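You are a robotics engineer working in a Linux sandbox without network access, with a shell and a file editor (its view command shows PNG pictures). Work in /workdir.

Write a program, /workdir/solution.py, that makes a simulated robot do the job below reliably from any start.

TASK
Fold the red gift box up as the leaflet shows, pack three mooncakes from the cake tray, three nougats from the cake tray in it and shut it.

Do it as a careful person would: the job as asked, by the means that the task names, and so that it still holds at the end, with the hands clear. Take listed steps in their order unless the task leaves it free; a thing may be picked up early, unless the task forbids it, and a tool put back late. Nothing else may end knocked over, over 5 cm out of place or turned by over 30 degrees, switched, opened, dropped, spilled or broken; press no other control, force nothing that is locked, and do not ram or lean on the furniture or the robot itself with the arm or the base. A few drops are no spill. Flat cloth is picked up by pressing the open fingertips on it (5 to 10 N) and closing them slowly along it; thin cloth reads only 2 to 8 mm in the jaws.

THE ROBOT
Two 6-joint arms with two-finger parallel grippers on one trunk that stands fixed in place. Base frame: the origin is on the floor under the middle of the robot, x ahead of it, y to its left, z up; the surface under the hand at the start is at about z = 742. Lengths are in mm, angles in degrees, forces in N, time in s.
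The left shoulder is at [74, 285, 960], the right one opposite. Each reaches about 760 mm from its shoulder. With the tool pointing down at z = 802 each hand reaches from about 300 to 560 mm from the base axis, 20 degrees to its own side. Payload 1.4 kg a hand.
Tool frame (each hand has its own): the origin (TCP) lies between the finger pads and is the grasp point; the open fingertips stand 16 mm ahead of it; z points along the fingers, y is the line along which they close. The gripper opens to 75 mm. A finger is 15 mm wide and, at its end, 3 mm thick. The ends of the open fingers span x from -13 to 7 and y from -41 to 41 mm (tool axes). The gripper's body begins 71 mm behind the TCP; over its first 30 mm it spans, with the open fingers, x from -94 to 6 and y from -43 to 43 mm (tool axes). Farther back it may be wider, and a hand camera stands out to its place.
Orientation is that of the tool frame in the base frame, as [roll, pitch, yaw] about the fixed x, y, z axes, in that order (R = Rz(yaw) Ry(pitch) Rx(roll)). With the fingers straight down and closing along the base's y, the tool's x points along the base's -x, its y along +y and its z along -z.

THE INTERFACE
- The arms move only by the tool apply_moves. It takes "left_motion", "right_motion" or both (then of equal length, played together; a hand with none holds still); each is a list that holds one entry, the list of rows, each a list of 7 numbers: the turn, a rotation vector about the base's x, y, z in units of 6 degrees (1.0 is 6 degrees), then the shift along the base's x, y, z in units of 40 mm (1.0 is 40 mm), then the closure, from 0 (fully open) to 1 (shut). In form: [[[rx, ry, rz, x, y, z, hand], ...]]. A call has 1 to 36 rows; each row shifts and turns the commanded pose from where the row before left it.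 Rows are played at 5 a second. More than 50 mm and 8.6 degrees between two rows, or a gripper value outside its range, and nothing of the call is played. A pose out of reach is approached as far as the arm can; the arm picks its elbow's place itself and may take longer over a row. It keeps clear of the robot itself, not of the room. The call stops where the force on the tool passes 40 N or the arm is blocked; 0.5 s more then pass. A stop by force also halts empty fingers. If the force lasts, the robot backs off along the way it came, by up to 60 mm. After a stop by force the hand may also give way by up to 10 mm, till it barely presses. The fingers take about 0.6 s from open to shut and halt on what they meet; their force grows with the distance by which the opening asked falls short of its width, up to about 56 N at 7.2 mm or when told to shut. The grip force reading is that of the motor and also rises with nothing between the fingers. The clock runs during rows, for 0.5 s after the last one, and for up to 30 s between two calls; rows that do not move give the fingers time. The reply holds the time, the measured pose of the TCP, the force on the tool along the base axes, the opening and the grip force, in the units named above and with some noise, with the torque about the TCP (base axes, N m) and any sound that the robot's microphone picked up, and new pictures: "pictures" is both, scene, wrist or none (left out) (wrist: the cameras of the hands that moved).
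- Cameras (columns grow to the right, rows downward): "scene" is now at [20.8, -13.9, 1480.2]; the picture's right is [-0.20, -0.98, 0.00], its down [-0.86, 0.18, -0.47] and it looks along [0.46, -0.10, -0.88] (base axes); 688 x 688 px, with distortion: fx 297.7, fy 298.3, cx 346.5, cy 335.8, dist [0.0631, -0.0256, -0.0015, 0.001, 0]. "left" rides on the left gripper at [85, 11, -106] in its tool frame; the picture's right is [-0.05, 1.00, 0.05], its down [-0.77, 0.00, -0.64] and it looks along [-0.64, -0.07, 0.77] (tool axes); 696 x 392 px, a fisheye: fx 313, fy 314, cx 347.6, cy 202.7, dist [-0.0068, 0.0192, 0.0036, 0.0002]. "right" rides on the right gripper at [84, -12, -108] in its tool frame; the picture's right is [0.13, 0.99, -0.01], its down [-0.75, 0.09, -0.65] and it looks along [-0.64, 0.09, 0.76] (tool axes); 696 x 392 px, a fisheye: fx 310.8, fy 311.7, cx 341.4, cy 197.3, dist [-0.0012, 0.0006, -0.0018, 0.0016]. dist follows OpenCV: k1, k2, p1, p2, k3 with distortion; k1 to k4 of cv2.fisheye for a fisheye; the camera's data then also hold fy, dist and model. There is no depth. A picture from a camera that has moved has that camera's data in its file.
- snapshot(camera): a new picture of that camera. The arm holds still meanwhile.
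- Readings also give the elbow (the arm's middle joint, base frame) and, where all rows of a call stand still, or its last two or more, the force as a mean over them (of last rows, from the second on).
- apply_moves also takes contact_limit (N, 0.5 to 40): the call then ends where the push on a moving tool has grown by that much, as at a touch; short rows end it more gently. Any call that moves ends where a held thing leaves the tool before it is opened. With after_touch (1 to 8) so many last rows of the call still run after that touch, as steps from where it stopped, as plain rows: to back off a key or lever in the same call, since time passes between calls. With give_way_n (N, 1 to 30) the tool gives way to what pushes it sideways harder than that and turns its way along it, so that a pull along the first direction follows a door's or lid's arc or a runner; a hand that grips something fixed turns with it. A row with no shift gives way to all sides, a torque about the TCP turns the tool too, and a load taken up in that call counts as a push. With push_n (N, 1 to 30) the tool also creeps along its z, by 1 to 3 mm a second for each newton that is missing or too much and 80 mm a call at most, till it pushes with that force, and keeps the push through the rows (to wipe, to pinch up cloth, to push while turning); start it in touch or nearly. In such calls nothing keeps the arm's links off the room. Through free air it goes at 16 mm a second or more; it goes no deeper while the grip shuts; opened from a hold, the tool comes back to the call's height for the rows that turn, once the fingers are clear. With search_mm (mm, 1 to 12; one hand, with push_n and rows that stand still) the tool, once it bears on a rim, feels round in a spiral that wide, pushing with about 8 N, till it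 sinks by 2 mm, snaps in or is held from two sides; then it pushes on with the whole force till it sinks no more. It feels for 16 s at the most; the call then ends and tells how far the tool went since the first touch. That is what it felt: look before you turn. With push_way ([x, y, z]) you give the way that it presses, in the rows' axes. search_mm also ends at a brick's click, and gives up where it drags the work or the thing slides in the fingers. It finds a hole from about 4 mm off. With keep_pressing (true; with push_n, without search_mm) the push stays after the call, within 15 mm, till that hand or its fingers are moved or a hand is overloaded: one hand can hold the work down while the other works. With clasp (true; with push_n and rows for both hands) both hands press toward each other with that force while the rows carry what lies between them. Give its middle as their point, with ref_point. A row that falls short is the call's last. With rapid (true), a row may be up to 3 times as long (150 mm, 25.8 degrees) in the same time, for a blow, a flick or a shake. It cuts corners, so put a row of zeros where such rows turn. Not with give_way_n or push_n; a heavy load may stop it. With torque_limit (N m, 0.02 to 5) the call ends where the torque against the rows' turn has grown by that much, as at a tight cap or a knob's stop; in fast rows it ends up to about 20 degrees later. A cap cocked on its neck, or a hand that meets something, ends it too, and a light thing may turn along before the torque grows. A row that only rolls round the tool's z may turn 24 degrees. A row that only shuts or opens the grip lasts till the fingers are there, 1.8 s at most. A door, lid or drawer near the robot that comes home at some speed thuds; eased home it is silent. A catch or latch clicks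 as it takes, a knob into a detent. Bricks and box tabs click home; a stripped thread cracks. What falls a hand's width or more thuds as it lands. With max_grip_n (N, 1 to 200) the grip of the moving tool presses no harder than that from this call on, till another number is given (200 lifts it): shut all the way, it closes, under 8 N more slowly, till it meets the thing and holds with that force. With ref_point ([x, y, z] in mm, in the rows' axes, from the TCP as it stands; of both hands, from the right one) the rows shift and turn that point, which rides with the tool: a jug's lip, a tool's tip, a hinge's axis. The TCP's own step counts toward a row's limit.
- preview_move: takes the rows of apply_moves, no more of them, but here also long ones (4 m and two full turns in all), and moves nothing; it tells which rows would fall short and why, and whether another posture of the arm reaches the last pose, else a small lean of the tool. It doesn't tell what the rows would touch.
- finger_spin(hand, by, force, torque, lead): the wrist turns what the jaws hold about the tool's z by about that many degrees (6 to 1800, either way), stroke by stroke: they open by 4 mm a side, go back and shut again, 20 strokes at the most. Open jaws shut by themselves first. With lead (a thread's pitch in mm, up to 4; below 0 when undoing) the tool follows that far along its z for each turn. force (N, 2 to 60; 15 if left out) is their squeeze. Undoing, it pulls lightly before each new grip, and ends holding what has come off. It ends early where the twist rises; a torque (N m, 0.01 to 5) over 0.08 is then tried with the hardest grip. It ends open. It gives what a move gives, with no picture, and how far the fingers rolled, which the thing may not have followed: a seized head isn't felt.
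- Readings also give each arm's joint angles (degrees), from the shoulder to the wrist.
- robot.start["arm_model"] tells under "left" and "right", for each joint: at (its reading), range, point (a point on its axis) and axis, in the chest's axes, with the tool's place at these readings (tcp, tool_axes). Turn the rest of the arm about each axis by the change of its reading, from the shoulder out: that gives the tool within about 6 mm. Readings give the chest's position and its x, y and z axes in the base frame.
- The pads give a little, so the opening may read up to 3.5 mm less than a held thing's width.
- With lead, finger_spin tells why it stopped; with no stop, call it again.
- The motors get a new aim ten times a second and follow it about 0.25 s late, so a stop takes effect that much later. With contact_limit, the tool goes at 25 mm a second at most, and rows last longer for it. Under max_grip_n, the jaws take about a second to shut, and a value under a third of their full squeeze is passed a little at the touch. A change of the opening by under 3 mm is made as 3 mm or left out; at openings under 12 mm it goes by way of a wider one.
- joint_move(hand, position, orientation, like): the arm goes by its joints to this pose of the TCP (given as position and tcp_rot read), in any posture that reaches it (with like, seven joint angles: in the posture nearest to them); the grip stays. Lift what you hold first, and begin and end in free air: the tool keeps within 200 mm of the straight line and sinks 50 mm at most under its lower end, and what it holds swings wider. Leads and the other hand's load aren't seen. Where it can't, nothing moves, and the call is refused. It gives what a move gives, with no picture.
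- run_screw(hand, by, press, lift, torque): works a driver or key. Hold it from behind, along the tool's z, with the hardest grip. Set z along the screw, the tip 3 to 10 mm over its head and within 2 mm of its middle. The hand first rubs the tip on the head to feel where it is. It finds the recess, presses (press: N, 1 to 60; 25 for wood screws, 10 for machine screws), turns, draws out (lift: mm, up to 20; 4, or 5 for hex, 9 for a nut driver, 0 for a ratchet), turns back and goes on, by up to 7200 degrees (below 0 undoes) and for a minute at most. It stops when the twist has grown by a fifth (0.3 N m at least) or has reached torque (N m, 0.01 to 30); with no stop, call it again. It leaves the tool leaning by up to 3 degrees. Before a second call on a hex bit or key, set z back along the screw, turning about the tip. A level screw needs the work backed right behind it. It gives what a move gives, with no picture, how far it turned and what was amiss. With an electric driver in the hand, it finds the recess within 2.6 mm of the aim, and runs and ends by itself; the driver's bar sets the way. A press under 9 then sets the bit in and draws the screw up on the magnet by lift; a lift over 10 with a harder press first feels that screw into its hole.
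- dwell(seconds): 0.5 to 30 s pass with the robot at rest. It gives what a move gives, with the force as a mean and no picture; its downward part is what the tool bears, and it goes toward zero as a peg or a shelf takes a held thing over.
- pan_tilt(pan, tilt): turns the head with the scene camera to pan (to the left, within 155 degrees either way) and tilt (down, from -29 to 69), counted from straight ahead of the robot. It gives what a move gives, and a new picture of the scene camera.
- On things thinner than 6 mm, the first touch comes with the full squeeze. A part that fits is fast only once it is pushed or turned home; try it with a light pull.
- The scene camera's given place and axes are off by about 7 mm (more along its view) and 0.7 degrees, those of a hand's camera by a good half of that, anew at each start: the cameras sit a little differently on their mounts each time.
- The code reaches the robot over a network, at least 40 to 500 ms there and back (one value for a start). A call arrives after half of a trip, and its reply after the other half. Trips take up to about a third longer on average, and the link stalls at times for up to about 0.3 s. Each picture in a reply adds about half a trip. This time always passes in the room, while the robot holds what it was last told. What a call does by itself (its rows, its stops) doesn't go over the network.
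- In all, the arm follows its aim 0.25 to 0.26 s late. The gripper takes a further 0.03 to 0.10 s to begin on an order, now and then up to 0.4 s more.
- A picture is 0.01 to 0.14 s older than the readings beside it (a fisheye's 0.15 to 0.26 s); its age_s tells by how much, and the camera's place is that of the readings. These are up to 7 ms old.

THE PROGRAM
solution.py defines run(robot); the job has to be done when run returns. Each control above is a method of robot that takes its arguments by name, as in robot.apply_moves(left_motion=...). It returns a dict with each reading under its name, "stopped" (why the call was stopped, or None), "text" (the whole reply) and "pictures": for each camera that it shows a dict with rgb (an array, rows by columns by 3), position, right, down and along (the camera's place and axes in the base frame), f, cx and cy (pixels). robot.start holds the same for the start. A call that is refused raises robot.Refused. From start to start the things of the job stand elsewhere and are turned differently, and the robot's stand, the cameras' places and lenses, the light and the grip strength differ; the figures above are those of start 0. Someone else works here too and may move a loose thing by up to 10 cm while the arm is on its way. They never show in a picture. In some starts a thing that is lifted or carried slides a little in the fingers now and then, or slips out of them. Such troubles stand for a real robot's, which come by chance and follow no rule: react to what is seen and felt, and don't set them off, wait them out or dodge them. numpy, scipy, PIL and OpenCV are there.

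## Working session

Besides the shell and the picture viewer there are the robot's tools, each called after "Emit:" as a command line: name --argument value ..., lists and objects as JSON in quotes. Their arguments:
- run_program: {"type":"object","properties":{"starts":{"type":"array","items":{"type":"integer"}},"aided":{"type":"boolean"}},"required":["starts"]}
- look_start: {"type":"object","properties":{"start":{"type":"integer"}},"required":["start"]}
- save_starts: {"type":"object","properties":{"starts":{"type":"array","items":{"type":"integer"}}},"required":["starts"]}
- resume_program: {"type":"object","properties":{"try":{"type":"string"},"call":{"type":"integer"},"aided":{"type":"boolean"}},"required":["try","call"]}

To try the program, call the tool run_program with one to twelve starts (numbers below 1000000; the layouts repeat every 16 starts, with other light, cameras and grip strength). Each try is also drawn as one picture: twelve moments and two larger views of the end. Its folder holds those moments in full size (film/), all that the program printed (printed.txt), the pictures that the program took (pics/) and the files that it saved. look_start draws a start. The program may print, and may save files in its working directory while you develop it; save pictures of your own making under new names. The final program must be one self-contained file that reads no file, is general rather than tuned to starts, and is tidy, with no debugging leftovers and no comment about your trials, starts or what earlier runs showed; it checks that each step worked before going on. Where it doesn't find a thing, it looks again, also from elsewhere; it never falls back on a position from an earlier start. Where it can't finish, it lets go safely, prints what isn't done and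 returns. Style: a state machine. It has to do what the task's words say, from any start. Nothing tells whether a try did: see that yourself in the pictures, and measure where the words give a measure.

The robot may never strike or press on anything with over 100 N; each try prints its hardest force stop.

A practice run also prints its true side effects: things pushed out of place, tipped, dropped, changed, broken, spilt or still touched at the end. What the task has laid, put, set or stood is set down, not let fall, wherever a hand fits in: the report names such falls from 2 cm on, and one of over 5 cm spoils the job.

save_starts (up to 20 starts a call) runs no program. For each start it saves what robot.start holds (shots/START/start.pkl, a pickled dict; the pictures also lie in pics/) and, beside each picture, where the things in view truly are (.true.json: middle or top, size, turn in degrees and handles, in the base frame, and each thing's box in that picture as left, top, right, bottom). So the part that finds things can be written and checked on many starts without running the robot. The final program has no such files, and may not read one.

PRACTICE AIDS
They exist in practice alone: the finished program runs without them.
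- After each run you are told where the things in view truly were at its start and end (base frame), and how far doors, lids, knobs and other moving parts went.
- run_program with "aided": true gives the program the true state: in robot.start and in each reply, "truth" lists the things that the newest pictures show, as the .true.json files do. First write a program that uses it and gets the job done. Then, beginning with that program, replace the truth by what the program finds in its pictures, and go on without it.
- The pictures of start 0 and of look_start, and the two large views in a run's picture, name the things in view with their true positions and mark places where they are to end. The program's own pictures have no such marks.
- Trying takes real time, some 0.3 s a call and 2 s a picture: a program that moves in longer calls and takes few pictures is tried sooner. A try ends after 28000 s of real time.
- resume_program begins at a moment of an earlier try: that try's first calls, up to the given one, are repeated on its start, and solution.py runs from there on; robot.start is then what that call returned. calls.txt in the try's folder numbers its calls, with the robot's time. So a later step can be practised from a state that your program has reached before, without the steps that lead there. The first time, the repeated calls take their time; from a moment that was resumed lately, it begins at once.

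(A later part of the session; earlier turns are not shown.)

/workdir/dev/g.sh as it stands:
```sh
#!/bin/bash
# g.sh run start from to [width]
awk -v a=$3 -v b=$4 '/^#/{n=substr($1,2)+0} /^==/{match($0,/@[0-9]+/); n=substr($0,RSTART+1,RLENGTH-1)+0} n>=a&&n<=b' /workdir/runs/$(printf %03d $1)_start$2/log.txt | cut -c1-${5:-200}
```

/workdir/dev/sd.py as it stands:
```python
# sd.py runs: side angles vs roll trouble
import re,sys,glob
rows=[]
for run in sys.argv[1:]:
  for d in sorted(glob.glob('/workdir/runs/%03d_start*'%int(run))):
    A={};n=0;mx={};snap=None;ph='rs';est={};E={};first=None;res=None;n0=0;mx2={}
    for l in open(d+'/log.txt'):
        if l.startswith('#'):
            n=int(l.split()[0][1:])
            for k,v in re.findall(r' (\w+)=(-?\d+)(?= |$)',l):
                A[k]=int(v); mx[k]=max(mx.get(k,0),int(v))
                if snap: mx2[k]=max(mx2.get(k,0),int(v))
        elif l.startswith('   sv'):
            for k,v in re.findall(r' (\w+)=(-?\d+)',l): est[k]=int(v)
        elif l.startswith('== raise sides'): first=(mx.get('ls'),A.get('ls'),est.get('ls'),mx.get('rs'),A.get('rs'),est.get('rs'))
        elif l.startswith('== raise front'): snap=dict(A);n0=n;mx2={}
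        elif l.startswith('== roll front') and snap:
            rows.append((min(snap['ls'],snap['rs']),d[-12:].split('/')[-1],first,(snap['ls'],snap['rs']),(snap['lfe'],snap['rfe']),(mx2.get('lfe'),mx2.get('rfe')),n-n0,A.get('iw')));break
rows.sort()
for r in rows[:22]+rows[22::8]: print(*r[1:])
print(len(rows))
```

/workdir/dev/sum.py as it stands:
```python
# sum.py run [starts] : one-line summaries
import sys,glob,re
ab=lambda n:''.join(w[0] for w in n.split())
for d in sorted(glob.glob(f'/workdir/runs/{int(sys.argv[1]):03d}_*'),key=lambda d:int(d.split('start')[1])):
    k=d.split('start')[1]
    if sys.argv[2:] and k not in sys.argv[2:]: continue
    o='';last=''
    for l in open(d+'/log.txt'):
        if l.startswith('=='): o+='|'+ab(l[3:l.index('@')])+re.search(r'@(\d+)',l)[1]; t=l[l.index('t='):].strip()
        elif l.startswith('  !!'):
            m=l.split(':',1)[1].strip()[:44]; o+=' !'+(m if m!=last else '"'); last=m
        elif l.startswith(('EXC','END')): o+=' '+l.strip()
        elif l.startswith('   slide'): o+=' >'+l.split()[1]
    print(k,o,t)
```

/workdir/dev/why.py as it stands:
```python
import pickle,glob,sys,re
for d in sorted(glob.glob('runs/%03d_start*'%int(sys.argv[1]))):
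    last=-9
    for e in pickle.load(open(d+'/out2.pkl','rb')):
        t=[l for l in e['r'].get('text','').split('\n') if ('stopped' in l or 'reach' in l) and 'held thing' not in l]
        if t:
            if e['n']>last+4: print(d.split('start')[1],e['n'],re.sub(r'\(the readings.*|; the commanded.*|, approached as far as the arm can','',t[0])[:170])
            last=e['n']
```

Emit:
run_program --starts '[95,50,46,32,111,127,110,120,125,112,116,113]' --aided true

```text
start 95: the program ran to its end; ended at 1676 s after 855 calls; force stops 1, the hardest at 40 N; side effects: none; picture: runs/104_start95/film.png
truly, at the start (base frame, mm): red gift box middle [513.0, 56.0, 734.0], turned -35.0 degrees; mooncake middle [395.0, -256.0, 746.0], turned 137.0 degrees; red gift box inside top [514.0, 57.0, 736.0], turned -35.0 degrees; mooncake middle [506.0, -275.0, 746.0], turned 38.0 degrees; mooncake middle [473.0, -356.0, 746.0], turned 100.0 degrees; nougat middle [399.0, -432.0, 746.0], turned -78.0 degrees; nougat middle [406.0, -333.0, 746.0], turned 14.0 degrees; nougat middle [483.0, -443.0, 746.0], turned -22.0 degrees; red gift box left front ear middle [344.0, 36.0, 734.0], turned to -0.0 degrees (shut 90.0, open 0.0); cake tray middle [445.0, -346.0, 738.0], turned -4.0 degrees; red gift box left side middle [408.0, 129.0, 734.0], turned to 0.0 degrees (shut 90.0, open 0.0); red gift box inner wall middle [415.0, -86.0, 734.0], turned to -0.0 degrees (shut 90.0, open 0.0); red gift box wall top middle [432.0, -62.0, 734.0], turned to -0.0 degrees (shut 90.0, open 0.0); red gift box front wall middle [449.0, -37.0, 734.0], turned to -0.0 degrees (shut 90.0, open 0.0); red gift box left back ear middle [472.0, 221.0, 734.0], turned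 to 0.0 degrees (shut 90.0, open 0.0); red gift box right front ear middle [554.0, -110.0, 734.0], turned to 0.0 degrees (shut 90.0, open 0.0)
truly, at the end (base frame, mm): red gift box middle [419.0, 21.0, 734.0], turned -8.0 degrees
truly, parts that move: red gift box left front ear turns from 90 (shut) to 0 (open) degrees: -0 at the start, -5.5 to 135.8 on the way, 89.6 at the end; red gift box left side turns from 90 (shut) to 0 (open) degrees: 0 at the start, 0 to 137.3 on the way, 89.5 at the end; red gift box inner wall turns from 90 (shut) to 0 (open) degrees: -0 at the start, -0.7 to 112.8 on the way, 96.8 at the end; red gift box wall top turns from 90 (shut) to 0 (open) degrees: -0 at the start, -0.7 to 83.1 on the way, 82.4 at the end; red gift box front wall turns from 90 (shut) to 0 (open) degrees: -0 at the start, -0 to 93.7 on the way, 89.5 at the end; red gift box left back ear turns from 90 (shut) to 0 (open) degrees: 0 at the start, -5.5 to 143.4 on the way, 89.4 at the end; red gift box right front ear turns from 90 (shut) to 0 (open) degrees: 0 at the start, -3 to 149.3 on the way, 89.9 at the end; red gift box back wall turns from 90 (shut) to 0 (open) degrees: -0 at the start, -0.1 to 87.3 on the way, 87.3 at the end

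start 50: the program ran to its end; ended at 1769 s after 737 calls; force stops 0; side effects: none; picture: runs/104_start50/film.png
truly, at the start (base frame, mm): red gift box middle [455.0, 239.0, 738.0], turned 15.0 degrees; mooncake middle [534.0, -30.0, 751.0], turned 173.0 degrees; red gift box inside top [455.0, 241.0, 740.0], turned 15.0 degrees; mooncake middle [472.0, -66.0, 751.0], turned 29.0 degrees; mooncake middle [390.0, -114.0, 751.0], turned 65.0 degrees; nougat middle [563.0, -131.0, 752.0], turned -143.0 degrees; nougat middle [435.0, -199.0, 752.0], turned -169.0 degrees; nougat middle [496.0, -143.0, 752.0], turned -146.0 degrees; cake tray middle [484.0, -113.0, 743.0], turned -62.0 degrees; red gift box left front ear middle [361.0, 98.0, 738.0], turned to -0.0 degrees (shut 90.0, open 0.0); red gift box left side middle [332.0, 206.0, 738.0], turned to 0.0 degrees (shut 90.0, open 0.0); red gift box left back ear middle [303.0, 315.0, 738.0], turned to 0.0 degrees (shut 90.0, open 0.0); red gift box front wall middle [485.0, 130.0, 738.0], turned to -0.0 degrees (shut 90.0, open 0.0); red gift box wall top middle [492.0, 101.0, 738.0], turned to -0.0 degrees (shut 90.0, open 0.0); red gift box inner wall middle [500.0, 73.0, 738.0], turned to -0.0 degrees (shut 90.0, open 0.0); red gift box back wall middle [426.0, 349.0, 738.0], turned to -0.0 degrees (shut 90.0, open 0.0)
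truly, at the end (base frame, mm): 
truly, parts that move: red gift box left front ear turns from 90 (shut) to 0 (open) degrees: -0 at the start, -0 to 140.2 on the way, 89.6 at the end; red gift box left side turns from 90 (shut) to 0 (open) degrees: 0 at the start, 0 to 131.8 on the way, 89.7 at the end; red gift box left back ear turns from 90 (shut) to 0 (open) degrees: 0 at the start, 0 to 138.3 on the way, 89.5 at the end; red gift box front wall turns from 90 (shut) to 0 (open) degrees: -0 at the start, -0 to 94.2 on the way, 89.5 at the end; red gift box wall top turns from 90 (shut) to 0 (open) degrees: -0 at the start, -0 to 84.5 on the way, 83.3 at the end; red gift box inner wall turns from 90 (shut) to 0 (open) degrees: -0 at the start, -1.3 to 121.5 on the way, 95.9 at the end; red gift box back wall turns from 90 (shut) to 0 (open) degrees: -0 at the start, -0.1 to 89.9 on the way, 87.7 at the end; red gift box left lid wing turns from 90 (shut) to 0 (open) degrees: 0 at the start, 0 to 157 on the way, 93.2 at the end

start 46: the program ran to its end; ended at 1601 s after 678 calls; force stops 0; side effects: none; picture: runs/104_start46/film.png
truly, at the start (base frame, mm): red gift box middle [384.0, 240.0, 733.0], turned -180.0 degrees; mooncake middle [379.0, -302.0, 746.0], turned -159.0 degrees; red gift box inside top [384.0, 238.0, 735.0], turned -180.0 degrees; mooncake middle [326.0, -172.0, 746.0], turned 82.0 degrees; mooncake middle [401.0, -233.0, 746.0], turned 178.0 degrees; nougat middle [293.0, -277.0, 745.0], turned 106.0 degrees; nougat middle [491.0, -281.0, 745.0], turned -2.0 degrees; nougat middle [445.0, -352.0, 745.0], turned 173.0 degrees; red gift box right lid wing middle [267.0, 15.0, 733.0], turned to 0.0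 degrees (shut 90.0, open 0.0); red gift box lid middle [385.0, 18.0, 733.0], turned to 0.0 degrees (shut 90.0, open 0.0); red gift box right back ear middle [257.0, 127.0, 733.0], turned to 0.0 degrees (shut 90.0, open 0.0); cake tray middle [398.0, -263.0, 737.0], turned -116.0 degrees; red gift box lid flap middle [385.0, -85.0, 733.0], turned to -0.0 degrees (shut 90.0, open 0.0); red gift box back wall middle [385.0, 126.0, 733.0], turned to -0.0 degrees (shut 90.0, open 0.0); red gift box left lid wing middle [502.0, 15.0, 733.0], turned to 0.0 degrees (shut 90.0, open 0.0); red gift box right side middle [256.0, 239.0, 733.0], turned to 0.0 degrees (shut 90.0, open 0.0)
truly, at the end (base frame, mm): red gift box middle [400.0, 5.0, 733.0], turned -171.0 degrees
truly, parts that move: red gift box right lid wing turns from 90 (shut) to 0 (open) degrees: 0 at the start, 0 to 155.9 on the way, 92.7 at the end; red gift box lid turns from 90 (shut) to 0 (open) degrees: 0 at the start, -4.6 to 92.1 on the way, 88 at the end; red gift box right back ear turns from 90 (shut) to 0 (open) degrees: 0 at the start, -7.1 to 142.3 on the way, 89.4 at the end; red gift box lid flap turns from 90 (shut) to 0 (open) degrees: -0 at the start, -0 to 141.4 on the way, 90.6 at the end; red gift box back wall turns from 90 (shut) to 0 (open) degrees: -0 at the start, -0.1 to 87.3 on the way, 87.3 at the end; red gift box left lid wing turns from 90 (shut) to 0 (open) degrees: 0 at the start, 0 to 160.9 on the way, 95.8 at the end; red gift box right side turns from 90 (shut) to 0 (open) degrees: 0 at the start, 0 to 138.1 on the way, 89.5 at the end; red gift box right front ear turns from 90 (shut) to 0 (open) degrees: -0 at the start, -7.1 to 139.4 on the way, 89.6 at the end

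start 32: the program ran to its end; ended at 1491 s after 708 calls; force stops 0; side effects: none; picture: runs/104_start32/film.png
truly, at the start (base frame, mm): red gift box middle [425.0, 126.0, 744.0], turned -20.0 degrees; mooncake middle [471.0, -344.0, 756.0], turned 10.0 degrees; red gift box inside top [425.0, 128.0, 745.0], turned -20.0 degrees; mooncake middle [358.0, -272.0, 756.0], turned 133.0 degrees; mooncake middle [450.0, -170.0, 756.0], turned 145.0 degrees; nougat middle [388.0, -363.0, 756.0], turned 123.0 degrees; nougat middle [361.0, -186.0, 756.0], turned -17.0 degrees; nougat middle [459.0, -262.0, 756.0], turned 31.0 degrees; red gift box left front ear middle [265.0, 66.0, 744.0], turned to -0.0 degrees (shut 90.0, open 0.0); red gift box wall top middle [375.0, -8.0, 744.0], turned to -0.0 degrees (shut 90.0, open 0.0); red gift box inner wall middle [364.0, -35.0, 744.0], turned to -0.0 degrees (shut 90.0, open 0.0); cake tray middle [414.0, -260.0, 749.0], turned -167.0 degrees; red gift box front wall middle [385.0, 20.0, 744.0], turned to -0.0 degrees (shut 90.0, open 0.0); red gift box left side middle [305.0, 171.0, 744.0], turned to 0.0 degrees (shut 90.0, open 0.0); red gift box right front ear middle [505.0, -24.0, 744.0], turned to 0.0 degrees (shut 90.0, open 0.0); red gift box left back ear middle [344.0, 276.0, 744.0], turned to 0.0 degrees (shut 90.0, open 0.0)
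truly, at the end (base frame, mm): 
truly, parts that move: red gift box left front ear turns from 90 (shut) to 0 (open) degrees: -0 at the start, -4.3 to 140.5 on the way, 89.6 at the end; red gift box wall top turns from 90 (shut) to 0 (open) degrees: -0 at the start, -0 to 80.6 on the way, 80.5 at the end; red gift box inner wall turns from 90 (shut) to 0 (open) degrees: -0 at the start, -1.4 to 120.5 on the way, 98.6 at the end; red gift box front wall turns from 90 (shut) to 0 (open) degrees: -0 at the start, -0 to 93.4 on the way, 89.5 at the end; red gift box left side turns from 90 (shut) to 0 (open) degrees: 0 at the start, 0 to 136.7 on the way, 89.5 at the end; red gift box right front ear turns from 90 (shut) to 0 (open) degrees: 0 at the start, -1.7 to 156.2 on the way, 89.6 at the end; red gift box left back ear turns from 90 (shut) to 0 (open) degrees: 0 at the start, -4.2 to 146.1 on the way, 89.7 at the end; red gift box back wall turns from 90 (shut) to 0 (open) degrees: -0 at the start, -0.1 to 90.1 on the way, 90.1 at the end

start 111: the program ran to its end; ended at 1697 s after 904 calls; force stops 0; side effects: none; picture: runs/104_start111/film.png
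truly, at the start (base frame, mm): red gift box middle [513.0, 56.0, 734.0], turned -35.0 degrees; mooncake middle [395.0, -256.0, 746.0], turned 137.0 degrees; red gift box inside top [514.0, 57.0, 736.0], turned -35.0 degrees; mooncake middle [506.0, -275.0, 746.0], turned 38.0 degrees; mooncake middle [473.0, -356.0, 746.0], turned 100.0 degrees; nougat middle [399.0, -432.0, 746.0], turned -78.0 degrees; nougat middle [406.0, -334.0, 746.0], turned 14.0 degrees; nougat middle [483.0, -443.0, 746.0], turned -22.0 degrees; red gift box left front ear middle [344.0, 36.0, 734.0], turned to -0.0 degrees (shut 90.0, open 0.0); cake tray middle [445.0, -346.0, 738.0], turned -4.0 degrees; red gift box inner wall middle [415.0, -86.0, 734.0], turned to -0.0 degrees (shut 90.0, open 0.0); red gift box wall top middle [432.0, -62.0, 734.0], turned to -0.0 degrees (shut 90.0, open 0.0); red gift box front wall middle [449.0, -37.0, 734.0], turned to -0.0 degrees (shut 90.0, open 0.0); red gift box left side middle [408.0, 129.0, 734.0], turned to 0.0 degrees (shut 90.0, open 0.0); red gift box right front ear middle [554.0, -110.0, 734.0], turned to 0.0 degrees (shut 90.0, open 0.0); red gift box left back ear middle [472.0, 221.0, 734.0], turned to 0.0 degrees (shut 90.0, open 0.0)
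truly, at the end (base frame, mm): red gift box middle [391.0, 175.0, 734.0], turned -8.0 degrees; mooncake middle [445.0, 205.0, 745.0], turned 79.0 degrees; red gift box inside top [392.0, 177.0, 736.0], turned -8.0 degrees; mooncake middle [507.0, -281.0, 750.0], turned 41.0 degrees; mooncake middle [395.0, -256.0, 746.0], turned 137.0 degrees; nougat middle [434.0, 137.0, 746.0], turned -8.0 degrees; nougat middle [388.0, 143.0, 746.0], turned 82.0 degrees; nougat middle [343.0, 152.0, 746.0], turned -99.0 degrees; red gift box left lid wing middle [323.0, 394.0, 805.0], turned to 84.2 degrees (shut 90.0, open 0.0); red gift box lid flap middle [432.0, 454.0, 836.0], turned to 81.3 degrees (shut 90.0, open 0.0); red gift box lid middle [422.0, 384.0, 785.0], turned to -0.9 degrees (shut 90.0, open 0.0)
truly, parts that move: red gift box left front ear turns from 90 (shut) to 0 (open) degrees: -0 at the start, -4.5 to 148.8 on the way, 89.6 at the end; red gift box inner wall turns from 90 (shut) to 0 (open) degrees: -0 at the start, -0.2 to 121.4 on the way, 97.6 at the end; red gift box wall top turns from 90 (shut) to 0 (open) degrees: -0 at the start, -0.1 to 82.5 on the way, 81.6 at the end; red gift box front wall turns from 90 (shut) to 0 (open) degrees: -0 at the start, -0 to 92.8 on the way, 89.5 at the end; red gift box left side turns from 90 (shut) to 0 (open) degrees: 0 at the start, 0 to 136.8 on the way, 88.8 at the end; red gift box right front ear turns from 90 (shut) to 0 (open) degrees: 0 at the start, -2.5 to 150.3 on the way, 89.9 at the end; red gift box left back ear turns from 90 (shut) to 0 (open) degrees: 0 at the start, -4.5 to 142.8 on the way, 83.6 at the end; red gift box back wall turns from 90 (shut) to 0 (open) degrees: -0 at the start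, -0.1 to 60.6 on the way, 22.6 at the end

start 127: the program ran to its end; ended at 3833 s after 1270 calls; force stops 2, the hardest at 49 N; side effects: none; picture: runs/104_start127/film.png
truly, at the start (base frame, mm): red gift box middle [513.0, 56.0, 734.0], turned -35.0 degrees; mooncake middle [395.0, -256.0, 746.0], turned 137.0 degrees; red gift box inside top [514.0, 57.0, 736.0], turned -35.0 degrees; mooncake middle [506.0, -275.0, 746.0], turned 38.0 degrees; mooncake middle [473.0, -356.0, 746.0], turned 100.0 degrees; nougat middle [399.0, -432.0, 746.0], turned -78.0 degrees; nougat middle [406.0, -334.0, 746.0], turned 14.0 degrees; nougat middle [483.0, -443.0, 746.0], turned -22.0 degrees; red gift box left front ear middle [344.0, 36.0, 734.0], turned to -0.0 degrees (shut 90.0, open 0.0); cake tray middle [445.0, -346.0, 738.0], turned -4.0 degrees; red gift box inner wall middle [415.0, -86.0, 734.0], turned to -0.0 degrees (shut 90.0, open 0.0); red gift box wall top middle [432.0, -62.0, 734.0], turned to -0.0 degrees (shut 90.0, open 0.0); red gift box front wall middle [449.0, -37.0, 734.0], turned to -0.0 degrees (shut 90.0, open 0.0); red gift box left side middle [408.0, 129.0, 734.0], turned to 0.0 degrees (shut 90.0, open 0.0); red gift box left back ear middle [472.0, 221.0, 734.0], turned to 0.0 degrees (shut 90.0, open 0.0); red gift box right front ear middle [554.0, -110.0, 734.0], turned to 0.0 degrees (shut 90.0, open 0.0)
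truly, at the end (base frame, mm): red gift box middle [422.0, -13.0, 734.0], turned -35.0 degrees; mooncake middle [395.0, -256.0, 746.0], turned 137.0 degrees; red gift box inside top [423.0, -12.0, 736.0], turned -35.0 degrees; mooncake middle [506.0, -275.0, 746.0], turned 38.0 degrees; mooncake middle [473.0, -356.0, 746.0], turned 100.0 degrees; nougat middle [399.0, -432.0, 746.0], turned -78.0 degrees; nougat middle [406.0, -334.0, 746.0], turned 14.0 degrees; nougat middle [483.0, -443.0, 746.0], turned -22.0 degrees
truly, parts that move: red gift box left front ear turns from 90 (shut) to 0 (open) degrees: -0 at the start, -2.2 to 170.4 on the way, 101.7 at the end; red gift box inner wall turns from 90 (shut) to 0 (open) degrees: -0 at the start, -9.1 to 14.8 on the way, 1.6 at the end; red gift box wall top turns from 90 (shut) to 0 (open) degrees: -0 at the start, -0.2 to 157.6 on the way, 94.4 at the end; red gift box front wall turns from 90 (shut) to 0 (open) degrees: -0 at the start, -0 to 101.8 on the way, 59.1 at the end; red gift box left side turns from 90 (shut) to 0 (open) degrees: 0 at the start, 0 to 135.5 on the way, 80.4 at the end; red gift box left back ear turns from 90 (shut) to 0 (open) degrees: 0 at the start, -2.2 to 141.3 on the way, 82.6 at the end; red gift box right front ear turns from 90 (shut) to 0 (open) degrees: 0 at the start, -3.5 to 154.8 on the way, 101.7 at the end; red gift box back wall turns from 90 (shut) to 0 (open) degrees: -0 at the start, -0 to 0.4 on the way, -0 at the end

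start 110: the program ran to its end; ended at 1977 s after 867 calls; force stops 1, the hardest at 40 N; side effects: none; picture: runs/104_start110/film.png
truly, at the start (base frame, mm): red gift box middle [384.0, 240.0, 733.0], turned -180.0 degrees; mooncake middle [379.0, -302.0, 746.0], turned -159.0 degrees; red gift box inside top [384.0, 238.0, 735.0], turned -180.0 degrees; mooncake middle [326.0, -172.0, 746.0], turned 82.0 degrees; mooncake middle [401.0, -233.0, 746.0], turned 178.0 degrees; nougat middle [293.0, -277.0, 745.0], turned 106.0 degrees; nougat middle [491.0, -281.0, 745.0], turned -2.0 degrees; nougat middle [445.0, -352.0, 745.0], turned 173.0 degrees; red gift box right lid wing middle [267.0, 15.0, 733.0], turned to 0.0 degrees (shut 90.0, open 0.0); red gift box lid middle [385.0, 18.0, 733.0], turned to 0.0 degrees (shut 90.0, open 0.0); red gift box right back ear middle [257.0, 127.0, 733.0], turned to 0.0 degrees (shut 90.0, open 0.0); red gift box lid flap middle [385.0, -85.0, 733.0], turned to -0.0 degrees (shut 90.0, open 0.0); red gift box back wall middle [385.0, 126.0, 733.0], turned to -0.0 degrees (shut 90.0, open 0.0); cake tray middle [398.0, -263.0, 737.0], turned -116.0 degrees; red gift box right side middle [256.0, 239.0, 733.0], turned to 0.0 degrees (shut 90.0, open 0.0); red gift box left lid wing middle [502.0, 15.0, 733.0], turned to 0.0 degrees (shut 90.0, open 0.0)
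truly, at the end (base frame, mm): 
truly, parts that move: red gift box right lid wing turns from 90 (shut) to 0 (open) degrees: 0 at the start, 0 to 154.5 on the way, 91.8 at the end; red gift box lid turns from 90 (shut) to 0 (open) degrees: 0 at the start, -4.3 to 92.4 on the way, 92.3 at the end; red gift box right back ear turns from 90 (shut) to 0 (open) degrees: 0 at the start, -9.3 to 139.5 on the way, 89.6 at the end; red gift box lid flap turns from 90 (shut) to 0 (open) degrees: -0 at the start, -0 to 140.4 on the way, 87.9 at the end; red gift box back wall turns from 90 (shut) to 0 (open) degrees: -0 at the start, -0.1 to 90 on the way, 90 at the end; red gift box right side turns from 90 (shut) to 0 (open) degrees: 0 at the start, 0 to 139.1 on the way, 89.5 at the end; red gift box left lid wing turns from 90 (shut) to 0 (open) degrees: 0 at the start, 0 to 156.7 on the way, 93.2 at the end; red gift box right front ear turns from 90 (shut) to 0 (open) degrees: -0 at the start, -9.3 to 135.9 on the way, 89.6 at the end

start 120: the program ran to its end; ended at 1522 s after 724 calls; force stops 0; side effects: none; picture: runs/104_start120/film.png
truly, at the start (base frame, mm): red gift box middle [284.0, 386.0, 743.0], turned 5.0 degrees; mooncake middle [400.0, -37.0, 756.0], turned 130.0 degrees; red gift box inside top [283.0, 388.0, 744.0], turned 5.0 degrees; mooncake middle [338.0, -94.0, 756.0], turned -64.0 degrees; mooncake middle [419.0, 53.0, 756.0], turned 132.0 degrees; nougat middle [351.0, 23.0, 755.0], turned -23.0 degrees; nougat middle [470.0, -23.0, 755.0], turned 133.0 degrees; nougat middle [277.0, -24.0, 755.0], turned 50.0 degrees; red gift box front wall middle [293.0, 273.0, 743.0], turned to -0.0 degrees (shut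 90.0, open 0.0); red gift box wall top middle [296.0, 243.0, 743.0], turned to -0.0 degrees (shut 90.0, open 0.0); red gift box inner wall middle [298.0, 214.0, 743.0], turned to -0.0 degrees (shut 90.0, open 0.0); red gift box right front ear middle [421.0, 285.0, 743.0], turned to 0.0 degrees (shut 90.0, open 0.0); red gift box left front ear middle [165.0, 263.0, 743.0], turned to -0.0 degrees (shut 90.0, open 0.0); red gift box right side middle [411.0, 397.0, 743.0], turned to 0.0 degrees (shut 90.0, open 0.0); red gift box left side middle [156.0, 375.0, 743.0], turned to 0.0 degrees (shut 90.0, open 0.0); red gift box back wall middle [274.0, 499.0, 743.0], turned to -0.0 degrees (shut 90.0, open 0.0)
truly, at the end (base frame, mm): red gift box back wall middle [365.0, 330.0, 770.0], turned to 87.8 degrees (shut 90.0, open 0.0)
truly, parts that move: red gift box front wall turns from 90 (shut) to 0 (open) degrees: -0 at the start, -0 to 93.1 on the way, 89.5 at the end; red gift box wall top turns from 90 (shut) to 0 (open) degrees: -0 at the start, -0.6 to 82.6 on the way, 82.1 at the end; red gift box inner wall turns from 90 (shut) to 0 (open) degrees: -0 at the start, -0.5 to 122.1 on the way, 97 at the end; red gift box right front ear turns from 90 (shut) to 0 (open) degrees: 0 at the start, -2.3 to 140 on the way, 82 at the end; red gift box left front ear turns from 90 (shut) to 0 (open) degrees: -0 at the start, -2.4 to 139.4 on the way, 89.6 at the end; red gift box right side turns from 90 (shut) to 0 (open) degrees: 0 at the start, 0 to 135.5 on the way, 89.7 at the end; red gift box left side turns from 90 (shut) to 0 (open) degrees: 0 at the start, 0 to 135.6 on the way, 89.7 at the end; red gift box back wall turns from 90 (shut) to 0 (open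) degrees: -0 at the start, -0.1 to 90 on the way, 87.8 at the end

start 125: the program ran to its end; ended at 1394 s after 668 calls; force stops 0; side effects: none; picture: runs/104_start125/film.png
truly, at the start (base frame, mm): red gift box middle [336.0, 107.0, 747.0], turned -4.0 degrees; mooncake middle [421.0, -296.0, 759.0], turned 152.0 degrees; red gift box inside top [337.0, 109.0, 748.0], turned -4.0 degrees; mooncake middle [400.0, -202.0, 759.0], turned 96.0 degrees; mooncake middle [360.0, -268.0, 759.0], turned -112.0 degrees; nougat middle [518.0, -353.0, 758.0], turned 167.0 degrees; nougat middle [482.0, -229.0, 758.0], turned -148.0 degrees; nougat middle [546.0, -259.0, 758.0], turned 141.0 degrees; red gift box front wall middle [328.0, -6.0, 747.0], turned to -0.0 degrees (shut 90.0, open 0.0); red gift box wall top middle [326.0, -35.0, 747.0], turned to -0.0 degrees (shut 90.0, open 0.0); red gift box left front ear middle [200.0, 5.0, 747.0], turned to -0.0 degrees (shut 90.0, open 0.0); red gift box inner wall middle [324.0, -65.0, 747.0], turned to -0.0 degrees (shut 90.0, open 0.0); red gift box left side middle [209.0, 117.0, 747.0], turned to 0.0 degrees (shut 90.0, open 0.0); red gift box right front ear middle [456.0, -14.0, 747.0], turned to 0.0 degrees (shut 90.0, open 0.0); cake tray middle [454.0, -271.0, 751.0], turned 64.0 degrees; red gift box right side middle [464.0, 98.0, 747.0], turned to 0.0 degrees (shut 90.0, open 0.0)
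truly, at the end (base frame, mm): 
truly, parts that move: red gift box front wall turns from 90 (shut) to 0 (open) degrees: -0 at the start, -0 to 93 on the way, 89.5 at the end; red gift box wall top turns from 90 (shut) to 0 (open) degrees: -0 at the start, -0 to 80.9 on the way, 80.7 at the end; red gift box left front ear turns from 90 (shut) to 0 (open) degrees: -0 at the start, -1.5 to 140.1 on the way, 89.6 at the end; red gift box inner wall turns from 90 (shut) to 0 (open) degrees: -0 at the start, -1.1 to 122.3 on the way, 98.4 at the end; red gift box left side turns from 90 (shut) to 0 (open) degrees: 0 at the start, 0 to 135.1 on the way, 89.5 at the end; red gift box right front ear turns from 90 (shut) to 0 (open) degrees: 0 at the start, -3.1 to 141.8 on the way, 89.6 at the end; red gift box right side turns from 90 (shut) to 0 (open) degrees: 0 at the start, 0 to 136 on the way, 89.5 at the end; red gift box left lid wing turns from 90 (shut) to 0 (open) degrees: 0 at the start, 0 to 158 on the way, 93.8 at the end

start 112: the program ran to its end; ended at 1364 s after 642 calls; force stops 0; side effects: none; picture: runs/104_start112/film.png
truly, at the start (base frame, mm): red gift box middle [425.0, 126.0, 744.0], turned -20.0 degrees; mooncake middle [471.0, -344.0, 756.0], turned 10.0 degrees; red gift box inside top [425.0, 128.0, 745.0], turned -20.0 degrees; mooncake middle [358.0, -272.0, 756.0], turned 133.0 degrees; mooncake middle [450.0, -170.0, 756.0], turned 145.0 degrees; nougat middle [388.0, -362.0, 756.0], turned 123.0 degrees; nougat middle [361.0, -186.0, 756.0], turned -17.0 degrees; nougat middle [460.0, -261.0, 756.0], turned 31.0 degrees; red gift box left front ear middle [265.0, 66.0, 744.0], turned to -0.0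 degrees (shut 90.0, open 0.0); red gift box inner wall middle [364.0, -35.0, 744.0], turned to -0.0 degrees (shut 90.0, open 0.0); red gift box wall top middle [375.0, -8.0, 744.0], turned to -0.0 degrees (shut 90.0, open 0.0); red gift box front wall middle [385.0, 20.0, 744.0], turned to -0.0 degrees (shut 90.0, open 0.0); cake tray middle [414.0, -260.0, 749.0], turned -167.0 degrees; red gift box left side middle [304.0, 171.0, 744.0], turned to 0.0 degrees (shut 90.0, open 0.0); red gift box right front ear middle [505.0, -24.0, 744.0], turned to 0.0 degrees (shut 90.0, open 0.0); red gift box left back ear middle [344.0, 277.0, 744.0], turned to 0.0 degrees (shut 90.0, open 0.0)
truly, at the end (base frame, mm): 
truly, parts that move: red gift box left front ear turns from 90 (shut) to 0 (open) degrees: -0 at the start, -0.7 to 148.5 on the way, 89.6 at the end; red gift box inner wall turns from 90 (shut) to 0 (open) degrees: -0 at the start, -1.5 to 122.1 on the way, 99 at the end; red gift box wall top turns from 90 (shut) to 0 (open) degrees: -0 at the start, -1.2 to 80.2 on the way, 80.1 at the end; red gift box front wall turns from 90 (shut) to 0 (open) degrees: -0 at the start, -0 to 93.5 on the way, 89.6 at the end; red gift box left side turns from 90 (shut) to 0 (open) degrees: 0 at the start, 0 to 134.6 on the way, 89.5 at the end; red gift box right front ear turns from 90 (shut) to 0 (open) degrees: 0 at the start, -2.3 to 157.8 on the way, 89.6 at the end; red gift box left back ear turns from 90 (shut) to 0 (open) degrees: 0 at the start, -0.7 to 144.4 on the way, 89.5 at the end; red gift box back wall turns from 90 (shut) to 0 (open) degrees: -0 at the start, -0.1 to 87.6 on the way, 87.6 at the end

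start 116: the program ran to its end; ended at 1543 s after 764 calls; force stops 0; side effects: none; picture: runs/104_start116/film.png
truly, at the start (base frame, mm): red gift box middle [476.0, 291.0, 751.0], turned 27.0 degrees; mooncake middle [488.0, 0.0, 765.0], turned 160.0 degrees; red gift box inside top [476.0, 292.0, 753.0], turned 27.0 degrees; mooncake middle [582.0, 12.0, 765.0], turned -34.0 degrees; mooncake middle [385.0, 14.0, 765.0], turned 105.0 degrees; nougat middle [403.0, -85.0, 764.0], turned 63.0 degrees; nougat middle [503.0, -77.0, 764.0], turned 35.0 degrees; nougat middle [583.0, -97.0, 764.0], turned -152.0 degrees; red gift box left side middle [362.0, 233.0, 751.0], turned to 0.0 degrees (shut 90.0, open 0.0); red gift box left front ear middle [413.0, 132.0, 751.0], turned to -0.0 degrees (shut 90.0, open 0.0); red gift box left back ear middle [311.0, 333.0, 751.0], turned to 0.0 degrees (shut 90.0, open 0.0); cake tray middle [494.0, -37.0, 756.0], turned -93.0 degrees; red gift box front wall middle [528.0, 190.0, 751.0], turned to -0.0 degrees (shut 90.0, open 0.0); red gift box wall top middle [541.0, 163.0, 751.0], turned to -0.0 degrees (shut 90.0, open 0.0); red gift box back wall middle [425.0, 392.0, 751.0], turned to -0.0 degrees (shut 90.0, open 0.0); red gift box inner wall middle [555.0, 137.0, 751.0], turned to 0.0 degrees (shut 90.0, open 0.0)
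truly, at the end (base frame, mm): 
truly, parts that move: red gift box left side turns from 90 (shut) to 0 (open) degrees: 0 at the start, 0 to 134.3 on the way, 89.7 at the end; red gift box left front ear turns from 90 (shut) to 0 (open) degrees: -0 at the start, -0.3 to 141.8 on the way, 89.6 at the end; red gift box left back ear turns from 90 (shut) to 0 (open) degrees: 0 at the start, -0.3 to 141.4 on the way, 89.5 at the end; red gift box front wall turns from 90 (shut) to 0 (open) degrees: -0 at the start, -0 to 91.8 on the way, 89.5 at the end; red gift box wall top turns from 90 (shut) to 0 (open) degrees: -0 at the start, -0.6 to 81.9 on the way, 81.4 at the end; red gift box back wall turns from 90 (shut) to 0 (open) degrees: -0 at the start, -0.1 to 87.8 on the way, 87.8 at the end; red gift box inner wall turns from 90 (shut) to 0 (open) degrees: 0 at the start, -0.6 to 122 on the way, 97.8 at the end; red gift box lid flap turns from 90 (shut) to 0 (open) degrees: 0 at the start, 0 to 141.5 on the way, 85.5 at the end

start 113: the program ran to its end; ended at 1354 s after 683 calls; force stops 1, the hardest at 40 N; side effects: none; picture: runs/104_start113/film.png
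truly, at the start (base frame, mm): red gift box middle [413.0, 233.0, 745.0], turned 19.0 degrees; mooncake middle [613.0, -84.0, 757.0], turned -177.0 degrees; red gift box inside top [412.0, 234.0, 746.0], turned 19.0 degrees; mooncake middle [491.0, -69.0, 757.0], turned 30.0 degrees; mooncake middle [554.0, -17.0, 757.0], turned -10.0 degrees; nougat middle [530.0, -161.0, 757.0], turned -153.0 degrees; nougat middle [466.0, -217.0, 757.0], turned 30.0 degrees; nougat middle [429.0, -140.0, 757.0], turned -101.0 degrees; red gift box left front ear middle [328.0, 85.0, 745.0], turned to -0.0 degrees (shut 90.0, open 0.0); red gift box left side middle [291.0, 192.0, 745.0], turned to 0.0 degrees (shut 90.0, open 0.0); red gift box front wall middle [449.0, 125.0, 745.0], turned to -0.0 degrees (shut 90.0, open 0.0); red gift box wall top middle [459.0, 97.0, 745.0], turned to -0.0 degrees (shut 90.0, open 0.0); red gift box inner wall middle [468.0, 69.0, 745.0], turned to -0.0 degrees (shut 90.0, open 0.0); red gift box left back ear middle [256.0, 298.0, 745.0], turned to 0.0 degrees (shut 90.0, open 0.0); red gift box back wall middle [377.0, 340.0, 745.0], turned to -0.0 degrees (shut 90.0, open 0.0); red gift box right front ear middle [570.0, 167.0, 745.0], turned to 0.0 degrees (shut 90.0, open 0.0)
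truly, at the end (base frame, mm): 
truly, parts that move: red gift box left front ear turns from 90 (shut) to 0 (open) degrees: -0 at the start, -1.2 to 141.8 on the way, 89.6 at the end; red gift box left side turns from 90 (shut) to 0 (open) degrees: 0 at the start, 0 to 134.7 on the way, 89.7 at the end; red gift box front wall turns from 90 (shut) to 0 (open) degrees: -0 at the start, -0 to 94.7 on the way, 89.6 at the end; red gift box wall top turns from 90 (shut) to 0 (open) degrees: -0 at the start, -0.6 to 80.9 on the way, 80.1 at the end; red gift box inner wall turns from 90 (shut) to 0 (open) degrees: -0 at the start, -0.1 to 121 on the way, 99 at the end; red gift box left back ear turns from 90 (shut) to 0 (open) degrees: 0 at the start, -1.2 to 142.2 on the way, 89.5 at the end; red gift box back wall turns from 90 (shut) to 0 (open) degrees: -0 at the start, -0.1 to 87.8 on the way, 87.7 at the end; red gift box right front ear turns from 90 (shut) to 0 (open) degrees: 0 at the start, -2 to 127.1 on the way, 76.5 at the end
```

```bash
cd /workdir; python dev/sum.py 104 | sed -E 's/\|(tc|pc)[0-9]+/./g; s/ >\([-0-9,]+\)/>/g; s/\|(fb|ft)[0-9]+//g; s/\|te[0-9]+/e/g' | cut -c1-620; python dev/why.py 104 | cut -c1-200 | head -30; python dev/sd.py 104
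```

```text
32 |ct48|rs80|rs110>|rs159>eeee|rf286|rf352>|cl397>|cl444|cl478>>|rb535|fc538............|sl679|cb682|rt701|rt703|cl707 END done|e708 t=1491 cpu=185
46 |ct51|rs84>|rs129|rs160>|rs202eeee|rf317|rf357|cl387>|cl431|cl463>|rb502|fc505............|sl648|cb651|rt671|rt673|cl677 END done|e678 t=1601 cpu=208
50 |ct50>|rs98>|rs150eeee>|rf284|rf329>|cl383|cl416|cl447>|rb486|rb510|rb534|fc537............|sl685|cb706|cb709|rt730|rt732|cl736 END done|e737 t=1769 cpu=153
95 |rs62|rs96>|rs141e>eee>|rf286 !stopped in row 1 (left hand): the force on t|rf331|r338>|cl385|cl421|cl456|cl491|cl527|cl562>>|cl627|cl659>|rb699|fc702............|sl850|cl854 END done|e855 t=1676 cpu=157
110 |ct50|rs83>|rs126>|rs156>eeee>|rf302 !stopped in row 2 (right hand): the force on |rf338|r345|cl376>|cl417|cl450>|rb490|fc493........... !stopped in row 5 (right hand): the held thin.|r602|fc605.|sc641.|sc676.|sc710.|sc736. !".|r755|fc758.|sc784..|sl837|cb840|rt860|rt862|cl866 END done|e867 t=1977 cpu=226
111 |rs63|rs81>|rs128e>e>ee|rf274|rf320>|cl363|cl396|cl432>>|cl494|cl529>|rb569|fc572......... !stopped in row 4 (right hand): the held thin.|r669|fc672.|sc698. !the box is not where it was. !the box does not look as expected|r721 !"|r731 !"|r741 !"|r751 !"|r761 !"|r771 !"|r781 !"|r791 !"|r801 !"|r811 !"|r821 !"|r831 !"|r841 !"|r851 !"|r861 !"|r871 !"|r881 !"|r891 !"|r901 END stuck !place cake, shut lid, clear box, return tray|e904 t=1697 cpu=148
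112 |ct46>|rs91>|rs136ee>e>e|rf275|rf316>|cl359>|cl405|cl436>|rb475|fc478............|sl613|cb616|rt635|rt637|cl641 END done|e642 t=1364 cpu=192
113 |ct52|rs84|rs112eee>e !stopped in row 18 (left hand): the force on |rf220|r227|rf260|rf306> !the box does not look as expected|cl353|r360>|cl406|cl437>|rb478|fc481............|sl634|cb652|cb655|rt676|rt678|cl682 END done|e683 t=1354 cpu=158
116 |ct51>|rs96>|rs143eee>e|rf273|rf319>|cl368|cl400|cl427>|cl474|cl504>>|rb556|fc559............|sl713|cb734|cb737|rt757|rt759|cl763 END done|e764 t=1543 cpu=151
120 |ct50>>|rs109>|rs157>eeee|rf284|rf324>|cl369|cl401|cl432>|rb469|fc472..... !stopped in row 2 (right hand): the held thin.|r530|fc533.|sc559........|sl673|cb694|cb697|rt717|rt719|cl723 END done|e724 t=1522 cpu=261
125 |ct51>|rs96>|rs144eeee|rf257>|rf314>|cl359>|cl405|cl436>|rb474|fc477............|sl638|cb641|rt661|rt663|cl667 END done|e668 t=1394 cpu=194
127 |rs63>|rs117|rs152e>eee|rf287|rf342|rf530|rf707|rf896|rf1084> !stopped in row 1 (right hand): the force on |rf1177|r1184 !"|rf1262|r1269 END stuck !roll front, crease lid, raise back, find cak|e1270 t=3833 cpu=95
110 338 stopped in row 2 (right hand): the force on the tool passed its limit at 40 N 
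113 220 stopped in row 18 (left hand): the force on the tool passed its limit at 40 N 
127 1177 stopped in row 1 (right hand): the force on the tool passed its limit at 49 N 
127 1262 stopped in row 1 (right hand): the force on the tool passed its limit at 46 N 
95 331 stopped in row 1 (left hand): the force on the tool passed its limit at 40 N 
104_start127 (136, 80, 78, 136, 80, 79) (67, 81) (78, 92) (170, 102) 55 1
104_start113 (135, 79, 79, 135, 80, 80) (77, 75) (83, 76) (116, None) 46 98
104_start50 (132, 77, 79, 135, 80, 79) (76, 80) (82, 83) (113, None) 45 95
104_start120 (136, 79, 79, 136, 80, 80) (78, 80) (82, 82) (101, None) 40 97
104_start125 (135, 79, 80, 136, 80, 79) (78, 79) (82, 83) (106, 106) 57 98
104_start32 (137, 80, 80, 135, 80, 78) (78, 80) (82, 92) (110, 90) 65 98
104_start95 (137, 81, 80, 136, 80, 79) (78, 80) (79, 88) (112, None) 48 96
104_start112 (135, 79, 80, 136, 80, 79) (79, 80) (87, 93) (99, None) 41 99
104_start116 (134, 79, 80, 137, 81, 80) (79, 81) (83, 82) (97, None) 46 97
104_start110 (137, 80, 81, 139, 83, 81) (81, 80) (87, 80) (100, 98) 39 95
104_start111 (137, 80, 80, 136, 80, 79) (81, 80) (87, 88) (107, 90) 46 97
104_start46 (138, 81, 81, 138, 82, 81) (82, 81) (85, 82) (100, 98) 40 98
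12
```

```bash
cd /workdir && grep -oE '^#[0-9]+|\b(ls|lfe)=[-0-9]+(\([0-9]+\))?|^== [a-z ]+' runs/104_start127/log.txt | tr '\n' ' ' | sed -E 's/(#[0-9]+ )+(#[0-9]+ )/\2/g' | cut -c1-900; echo; bash dev/g.sh 104 127 250 300 200 | grep -v -E '^#[0-9]+ [lr]\[[^]]*\] F\([^)]*\) w[0-9]+$' | head -50
```

```text
#25 == find box  #28 == find tray  #60 == raise sides  #96 ls=44 #98 ls=22 #106 ls=79 #108 ls=44 #110 ls=135 lfe=-1 #111 ls=136 lfe=-2 #112 ls=80 lfe=-1 #114 ls=78 == raise sides  #149 == raise sides  #162 ls=77 #164 ls=72 #167 ls=92 #168 ls=80 #170 == tuck ears  #204 == tuck ears  #218 lfe=32 ls=77 #219 lfe=84 ls=74 #220 lfe=134 ls=72 #222 lfe=78 #223 ls=91 #224 ls=80 #226 lfe=81(78) == tuck ears  #247 == tuck ears  #280 lfe=118 #281 lfe=120 #282 lfe=78 ls=67 #284 ls=74(67) == raise front  #299 lfe=96 #300 lfe=109 #301 lfe=121 #302 lfe=128 ls=68 #303 lfe=136 ls=70 #304 lfe=140 ls=72 #305 lfe=142 ls=73 #306 lfe=145 ls=74 #307 lfe=146 ls=75 #308 lfe=149 ls=76 #309 lfe=150 #310 lfe=152 ls=77 #311 lfe=153 #312 lfe=154 ls=78 #313 lfe=155 #314 lfe=156 #315 lfe=157 ls=79 #316 lfe=158 #318 lfe=159 #319 lfe=160 #320 lfe=161 ls=80 #321 lfe=162 #323 lfe=168 ls=75 #324 lfe=170 #326 lfe=169 #333 lfe

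== tuck ears @250 t=603 cpu=54
#251 l[0.0 62.6 71.7] F(-1 -0 2) w0 r[1.2 -164.1 70.6] F(-0 0 2) w72
   gl 0.96
   ways r(0,1,2,6,72)6 l(0,62)26
#265 l[-4.5 63.3 -2.2] F(-1 0 16) w0 r[-2.0 -137.0 63.3] F(-5 -7 3) w53 rgb=(432,66,734,-41,0) iw=14 wt=15 fw=26 rfe=91
#267 l[-3.7 64.6 -2.3] F(1 1 18) w0 r[-0.1 -169.4 26.1] F(2 1 -1) w72 iw=0 wt=0 fw=8
#269 r[-0.9 -166.3 2.9] F(-3 -3 3) w72 fw=7
#270 r[-1.5 -166.3 1.7] F(0 0 2) w72 fw=5
#271 r[-1.6 -166.5 -0.4] F(-2 -2 4) w72 fw=3
#273 r[-1.2 -166.8 -2.1] F(-0 0 3) w72 fw=1
#274 r[-1.0 -166.7 -3.5] F(-0 -0 4) w72 fw=0
#276 l[-5.7 64.9 -1.8] F(1 2 16) w0 r[-1.7 -123.0 61.9] F(-4 -6 1) w53 rgb=(437,72,734,-41,0) iw=10 wt=11 fw=35 rbe=79
#278 l[-4.8 66.4 -2.1] F(-2 1 16) w0 r[0.9 -170.1 25.8] F(2 2 -1) w72 iw=1 wt=0 fw=15
#279 l[-4.8 66.4 -2.1] F(-2 0 17) w0 r[-1.0 -169.5 4.3] F(-2 -3 3) w72 fw=7
#280 l[-5.0 66.5 -2.4] F(1 -1 18) w0 r[0.9 -37.9 77.0] F(-7 -5 11) w26 iw=12 wt=28 fw=96 lfe=118 rfe=133
#281 iw=8 wt=27 fw=99 lfe=120 rfe=136
#282 l[-5.0 67.2 -2.1] F(3 -0 18) w0 r[-1.0 -118.6 102.8] F(-0 -0 -2) w37 rgb=(437,72,734,-40,0) iw=1 wt=13 fw=56 lfe=78 ls=67
#284 l[-151.3 -21.0 158.6] F(3 -0 1) w72 r[56.6 -264.3 158.5] F(-1 -2 -1) w73 rfe=92
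   sv 0.92 (427,68,-40)e(-10,-4,4,-0) fw=54(56) wt=11(13) iw=9(1) ls=74(67) rs=74(81)
== raise front @287 t=692 cpu=62
#288 l[-41.4 63.0 72.8] F(-2 -0 0) w0 r[-54.8 -191.9 99.3] F(1 0 1) w64
   gl 0.92
   ways r(55,-1)0 l(-38,62)26
#297 l[-35.7 66.0 -4.0] F(3 -0 17) w0 r[-55.1 -191.0 82.3] F(3 2 -0) w64
#298 l[-35.7 66.0 -4.0] F(4 -0 18) w0 r[-55.0 -162.7 85.4] F(-2 -3 1) w64 iw=2 wt=14 fw=63
#299 l[-35.4 65.3 -4.2] F(3 -1 19) w0 r[-52.7 -107.0 90.3] F(-3 -4 -1) w64 wt=15 lfe=96 fw=92
#300 l[-35.5 65.4 -4.2] F(4 1 19) w0 r[-52.5 -91.4 85.2] F(-6 -7 1) w64 iw=7 wt=23 lfe=109 fw=97
```

```bash
cd /workdir && bash dev/g.sh 104 111 648 735 230 | grep -v -E '^#[0-9]+ [lr]\[[^]]*\] F\([^)]*\) w0$' | head -80
```

```text
== place cake @648 t=1306 cpu=136
#649 r[-26.7 -299.4 145.8] F(-3 -0 -1) w75
#651 r[127.5 -275.6 53.0] F(-1 -0 2) w75
   cake m (-3,1,0) 48 0.80 e(-14,-2,3)
#653 r[124.5 -276.5 32.1] F(-4 -0 0) w62
#654 r[123.3 -276.8 9.2] F(-1 0 1) w62
#655 r[120.5 -277.8 5.3] F(1 0 3) w62
#656 r[119.5 -277.6 2.9] F(-0 1 2) w62
#657 r[119.9 -277.3 1.8] F(-0 1 1) w62
#658 r[119.9 -278.0 0.8] F(-2 -0 4) w62
#659 r[119.8 -277.8 0.4] F(-3 0 6) w62
#660 r[122.9 -276.3 3.1] F(-0 1 1) w48
#661 r[121.1 -276.6 33.5] F(-0 -1 -2) w48
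== take cake @661 t=1324 cpu=137
#662 r[98.6 -219.9 71.9] F(-0 -1 1) w36 !stopped in row 4 (right hand): the held thing left the tool; the commanded pose is now the measured one
  !! place cake: stopped in row 4 (right hand): the held thing left the tool; the commanded pose is now the measured one
== place cake @662 t=1326 cpu=137
#663 l[-373.1 553.9 264.1] F(1 -0 -0) w74
#664 l[-372.7 554.1 278.4] F(-2 -2 -1) w74
#665 l[-361.1 556.7 293.1] F(-2 -2 -2) w74 r[109.9 -218.4 86.7] F(0 -0 0) w22
#666 l[-112.0 145.0 159.3] F(-3 2 -1) w74 r[-64.4 -172.6 157.8] F(2 -1 0) w75
   sv 0.99 (413,18,-9)e(-9,-1,2,-0)
== recover @669 t=1335 cpu=137
#670 l[-373.9 550.2 262.8] F(-0 -3 -2) w74 r[-179.8 -673.2 262.5] F(0 -2 1) w75
   tray (431,-343,-4)(206,274) 0.56 e(-14,3) mm
== find cakes @672 t=1344 cpu=141
#673 r[-25.6 -296.7 148.2] F(-1 -1 0) w75
== take cake @674 t=1352 cpu=141
#675 r[21.0 -298.1 148.6] F(-2 -0 0) w75
   cake m (-10,-5,0) 45 0.58 e(-22,-8,-14)
#677 r[109.2 -283.9 82.7] F(-0 1 -2) w75
== settle cake @698 t=1378 cpu=141
#699 r[-32.1 -302.1 147.5] F(3 -1 -0) w75
#701 r[119.6 -274.2 52.6] F(-4 -1 0) w75
   cake m (2,-8,0) 51 0.75 e(-9,-8,3)
#703 r[120.7 -281.5 32.9] F(2 1 1) w66
#704 r[121.1 -281.5 9.5] F(1 -0 1) w66
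#705 r[117.7 -281.9 5.3] F(2 -0 0) w66
#706 r[117.9 -282.0 4.0] F(-0 -0 2) w66
#707 r[117.9 -282.3 1.9] F(-6 -1 2) w66
#708 r[117.5 -281.5 1.2] F(-3 -1 2) w66
#709 r[117.5 -281.7 1.1] F(2 0 4) w66
#710 r[117.6 -282.0 0.6] F(1 -0 6) w66
#711 r[120.9 -281.2 4.6] F(0 -0 1) w49
#712 r[118.9 -282.5 33.9] F(0 1 -2) w49
== take cake @712 t=1399 cpu=142
#713 r[0.2 37.1 70.9] F(-3 -4 -2) w48 rgb=(391,175,734,-8,0)
   gl 0.04
  !! place cake: the box is not where it was
== place cake @714 t=1402 cpu=142
#715 l[-373.8 550.1 262.9] F(0 -1 -1) w74
#716 l[-374.3 549.4 277.4] F(0 -2 -1) w74
#717 l[-363.1 550.5 292.4] F(-2 -1 -2) w74
#718 l[-114.5 142.0 157.9] F(-0 0 1) w74 r[-63.3 -171.1 158.9] F(2 2 0) w48
   sv 0.33 (413,18,-9)e(22,-157,2,-1)
  !! recover: the box does not look as expected
== recover @721 t=1412 cpu=142
#722 l[-114.0 141.2 158.0] F(-1 1 0) w74
#723 l[-115.2 140.6 172.3] F(1 1 -1) w74
#724 l[-103.6 140.8 187.3] F(-4 1 -2) w74
#725 l[-103.6 141.0 187.3] F(-2 1 -2) w74
#728 l[-114.5 142.9 157.5] F(-2 2 0) w74 r[-64.9 -170.2 161.1] F(-3 -2 -2) w48
   sv 0.44 (413,18,-9)e(22,-157,2,-1)
  !! recover: the box does not look as expected
== recover @731 t=1427 cpu=143
#732 l[-114.4 142.9 157.1] F(-0 0 1) w74
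#733 l[-114.2 142.0 171.0] F(-3 0 -2) w74
#734 l[-101.9 143.0 186.4] F(-2 1 -2) w74
#735 l[-101.9 143.0 186.4] F(-3 -0 -0) w74
```

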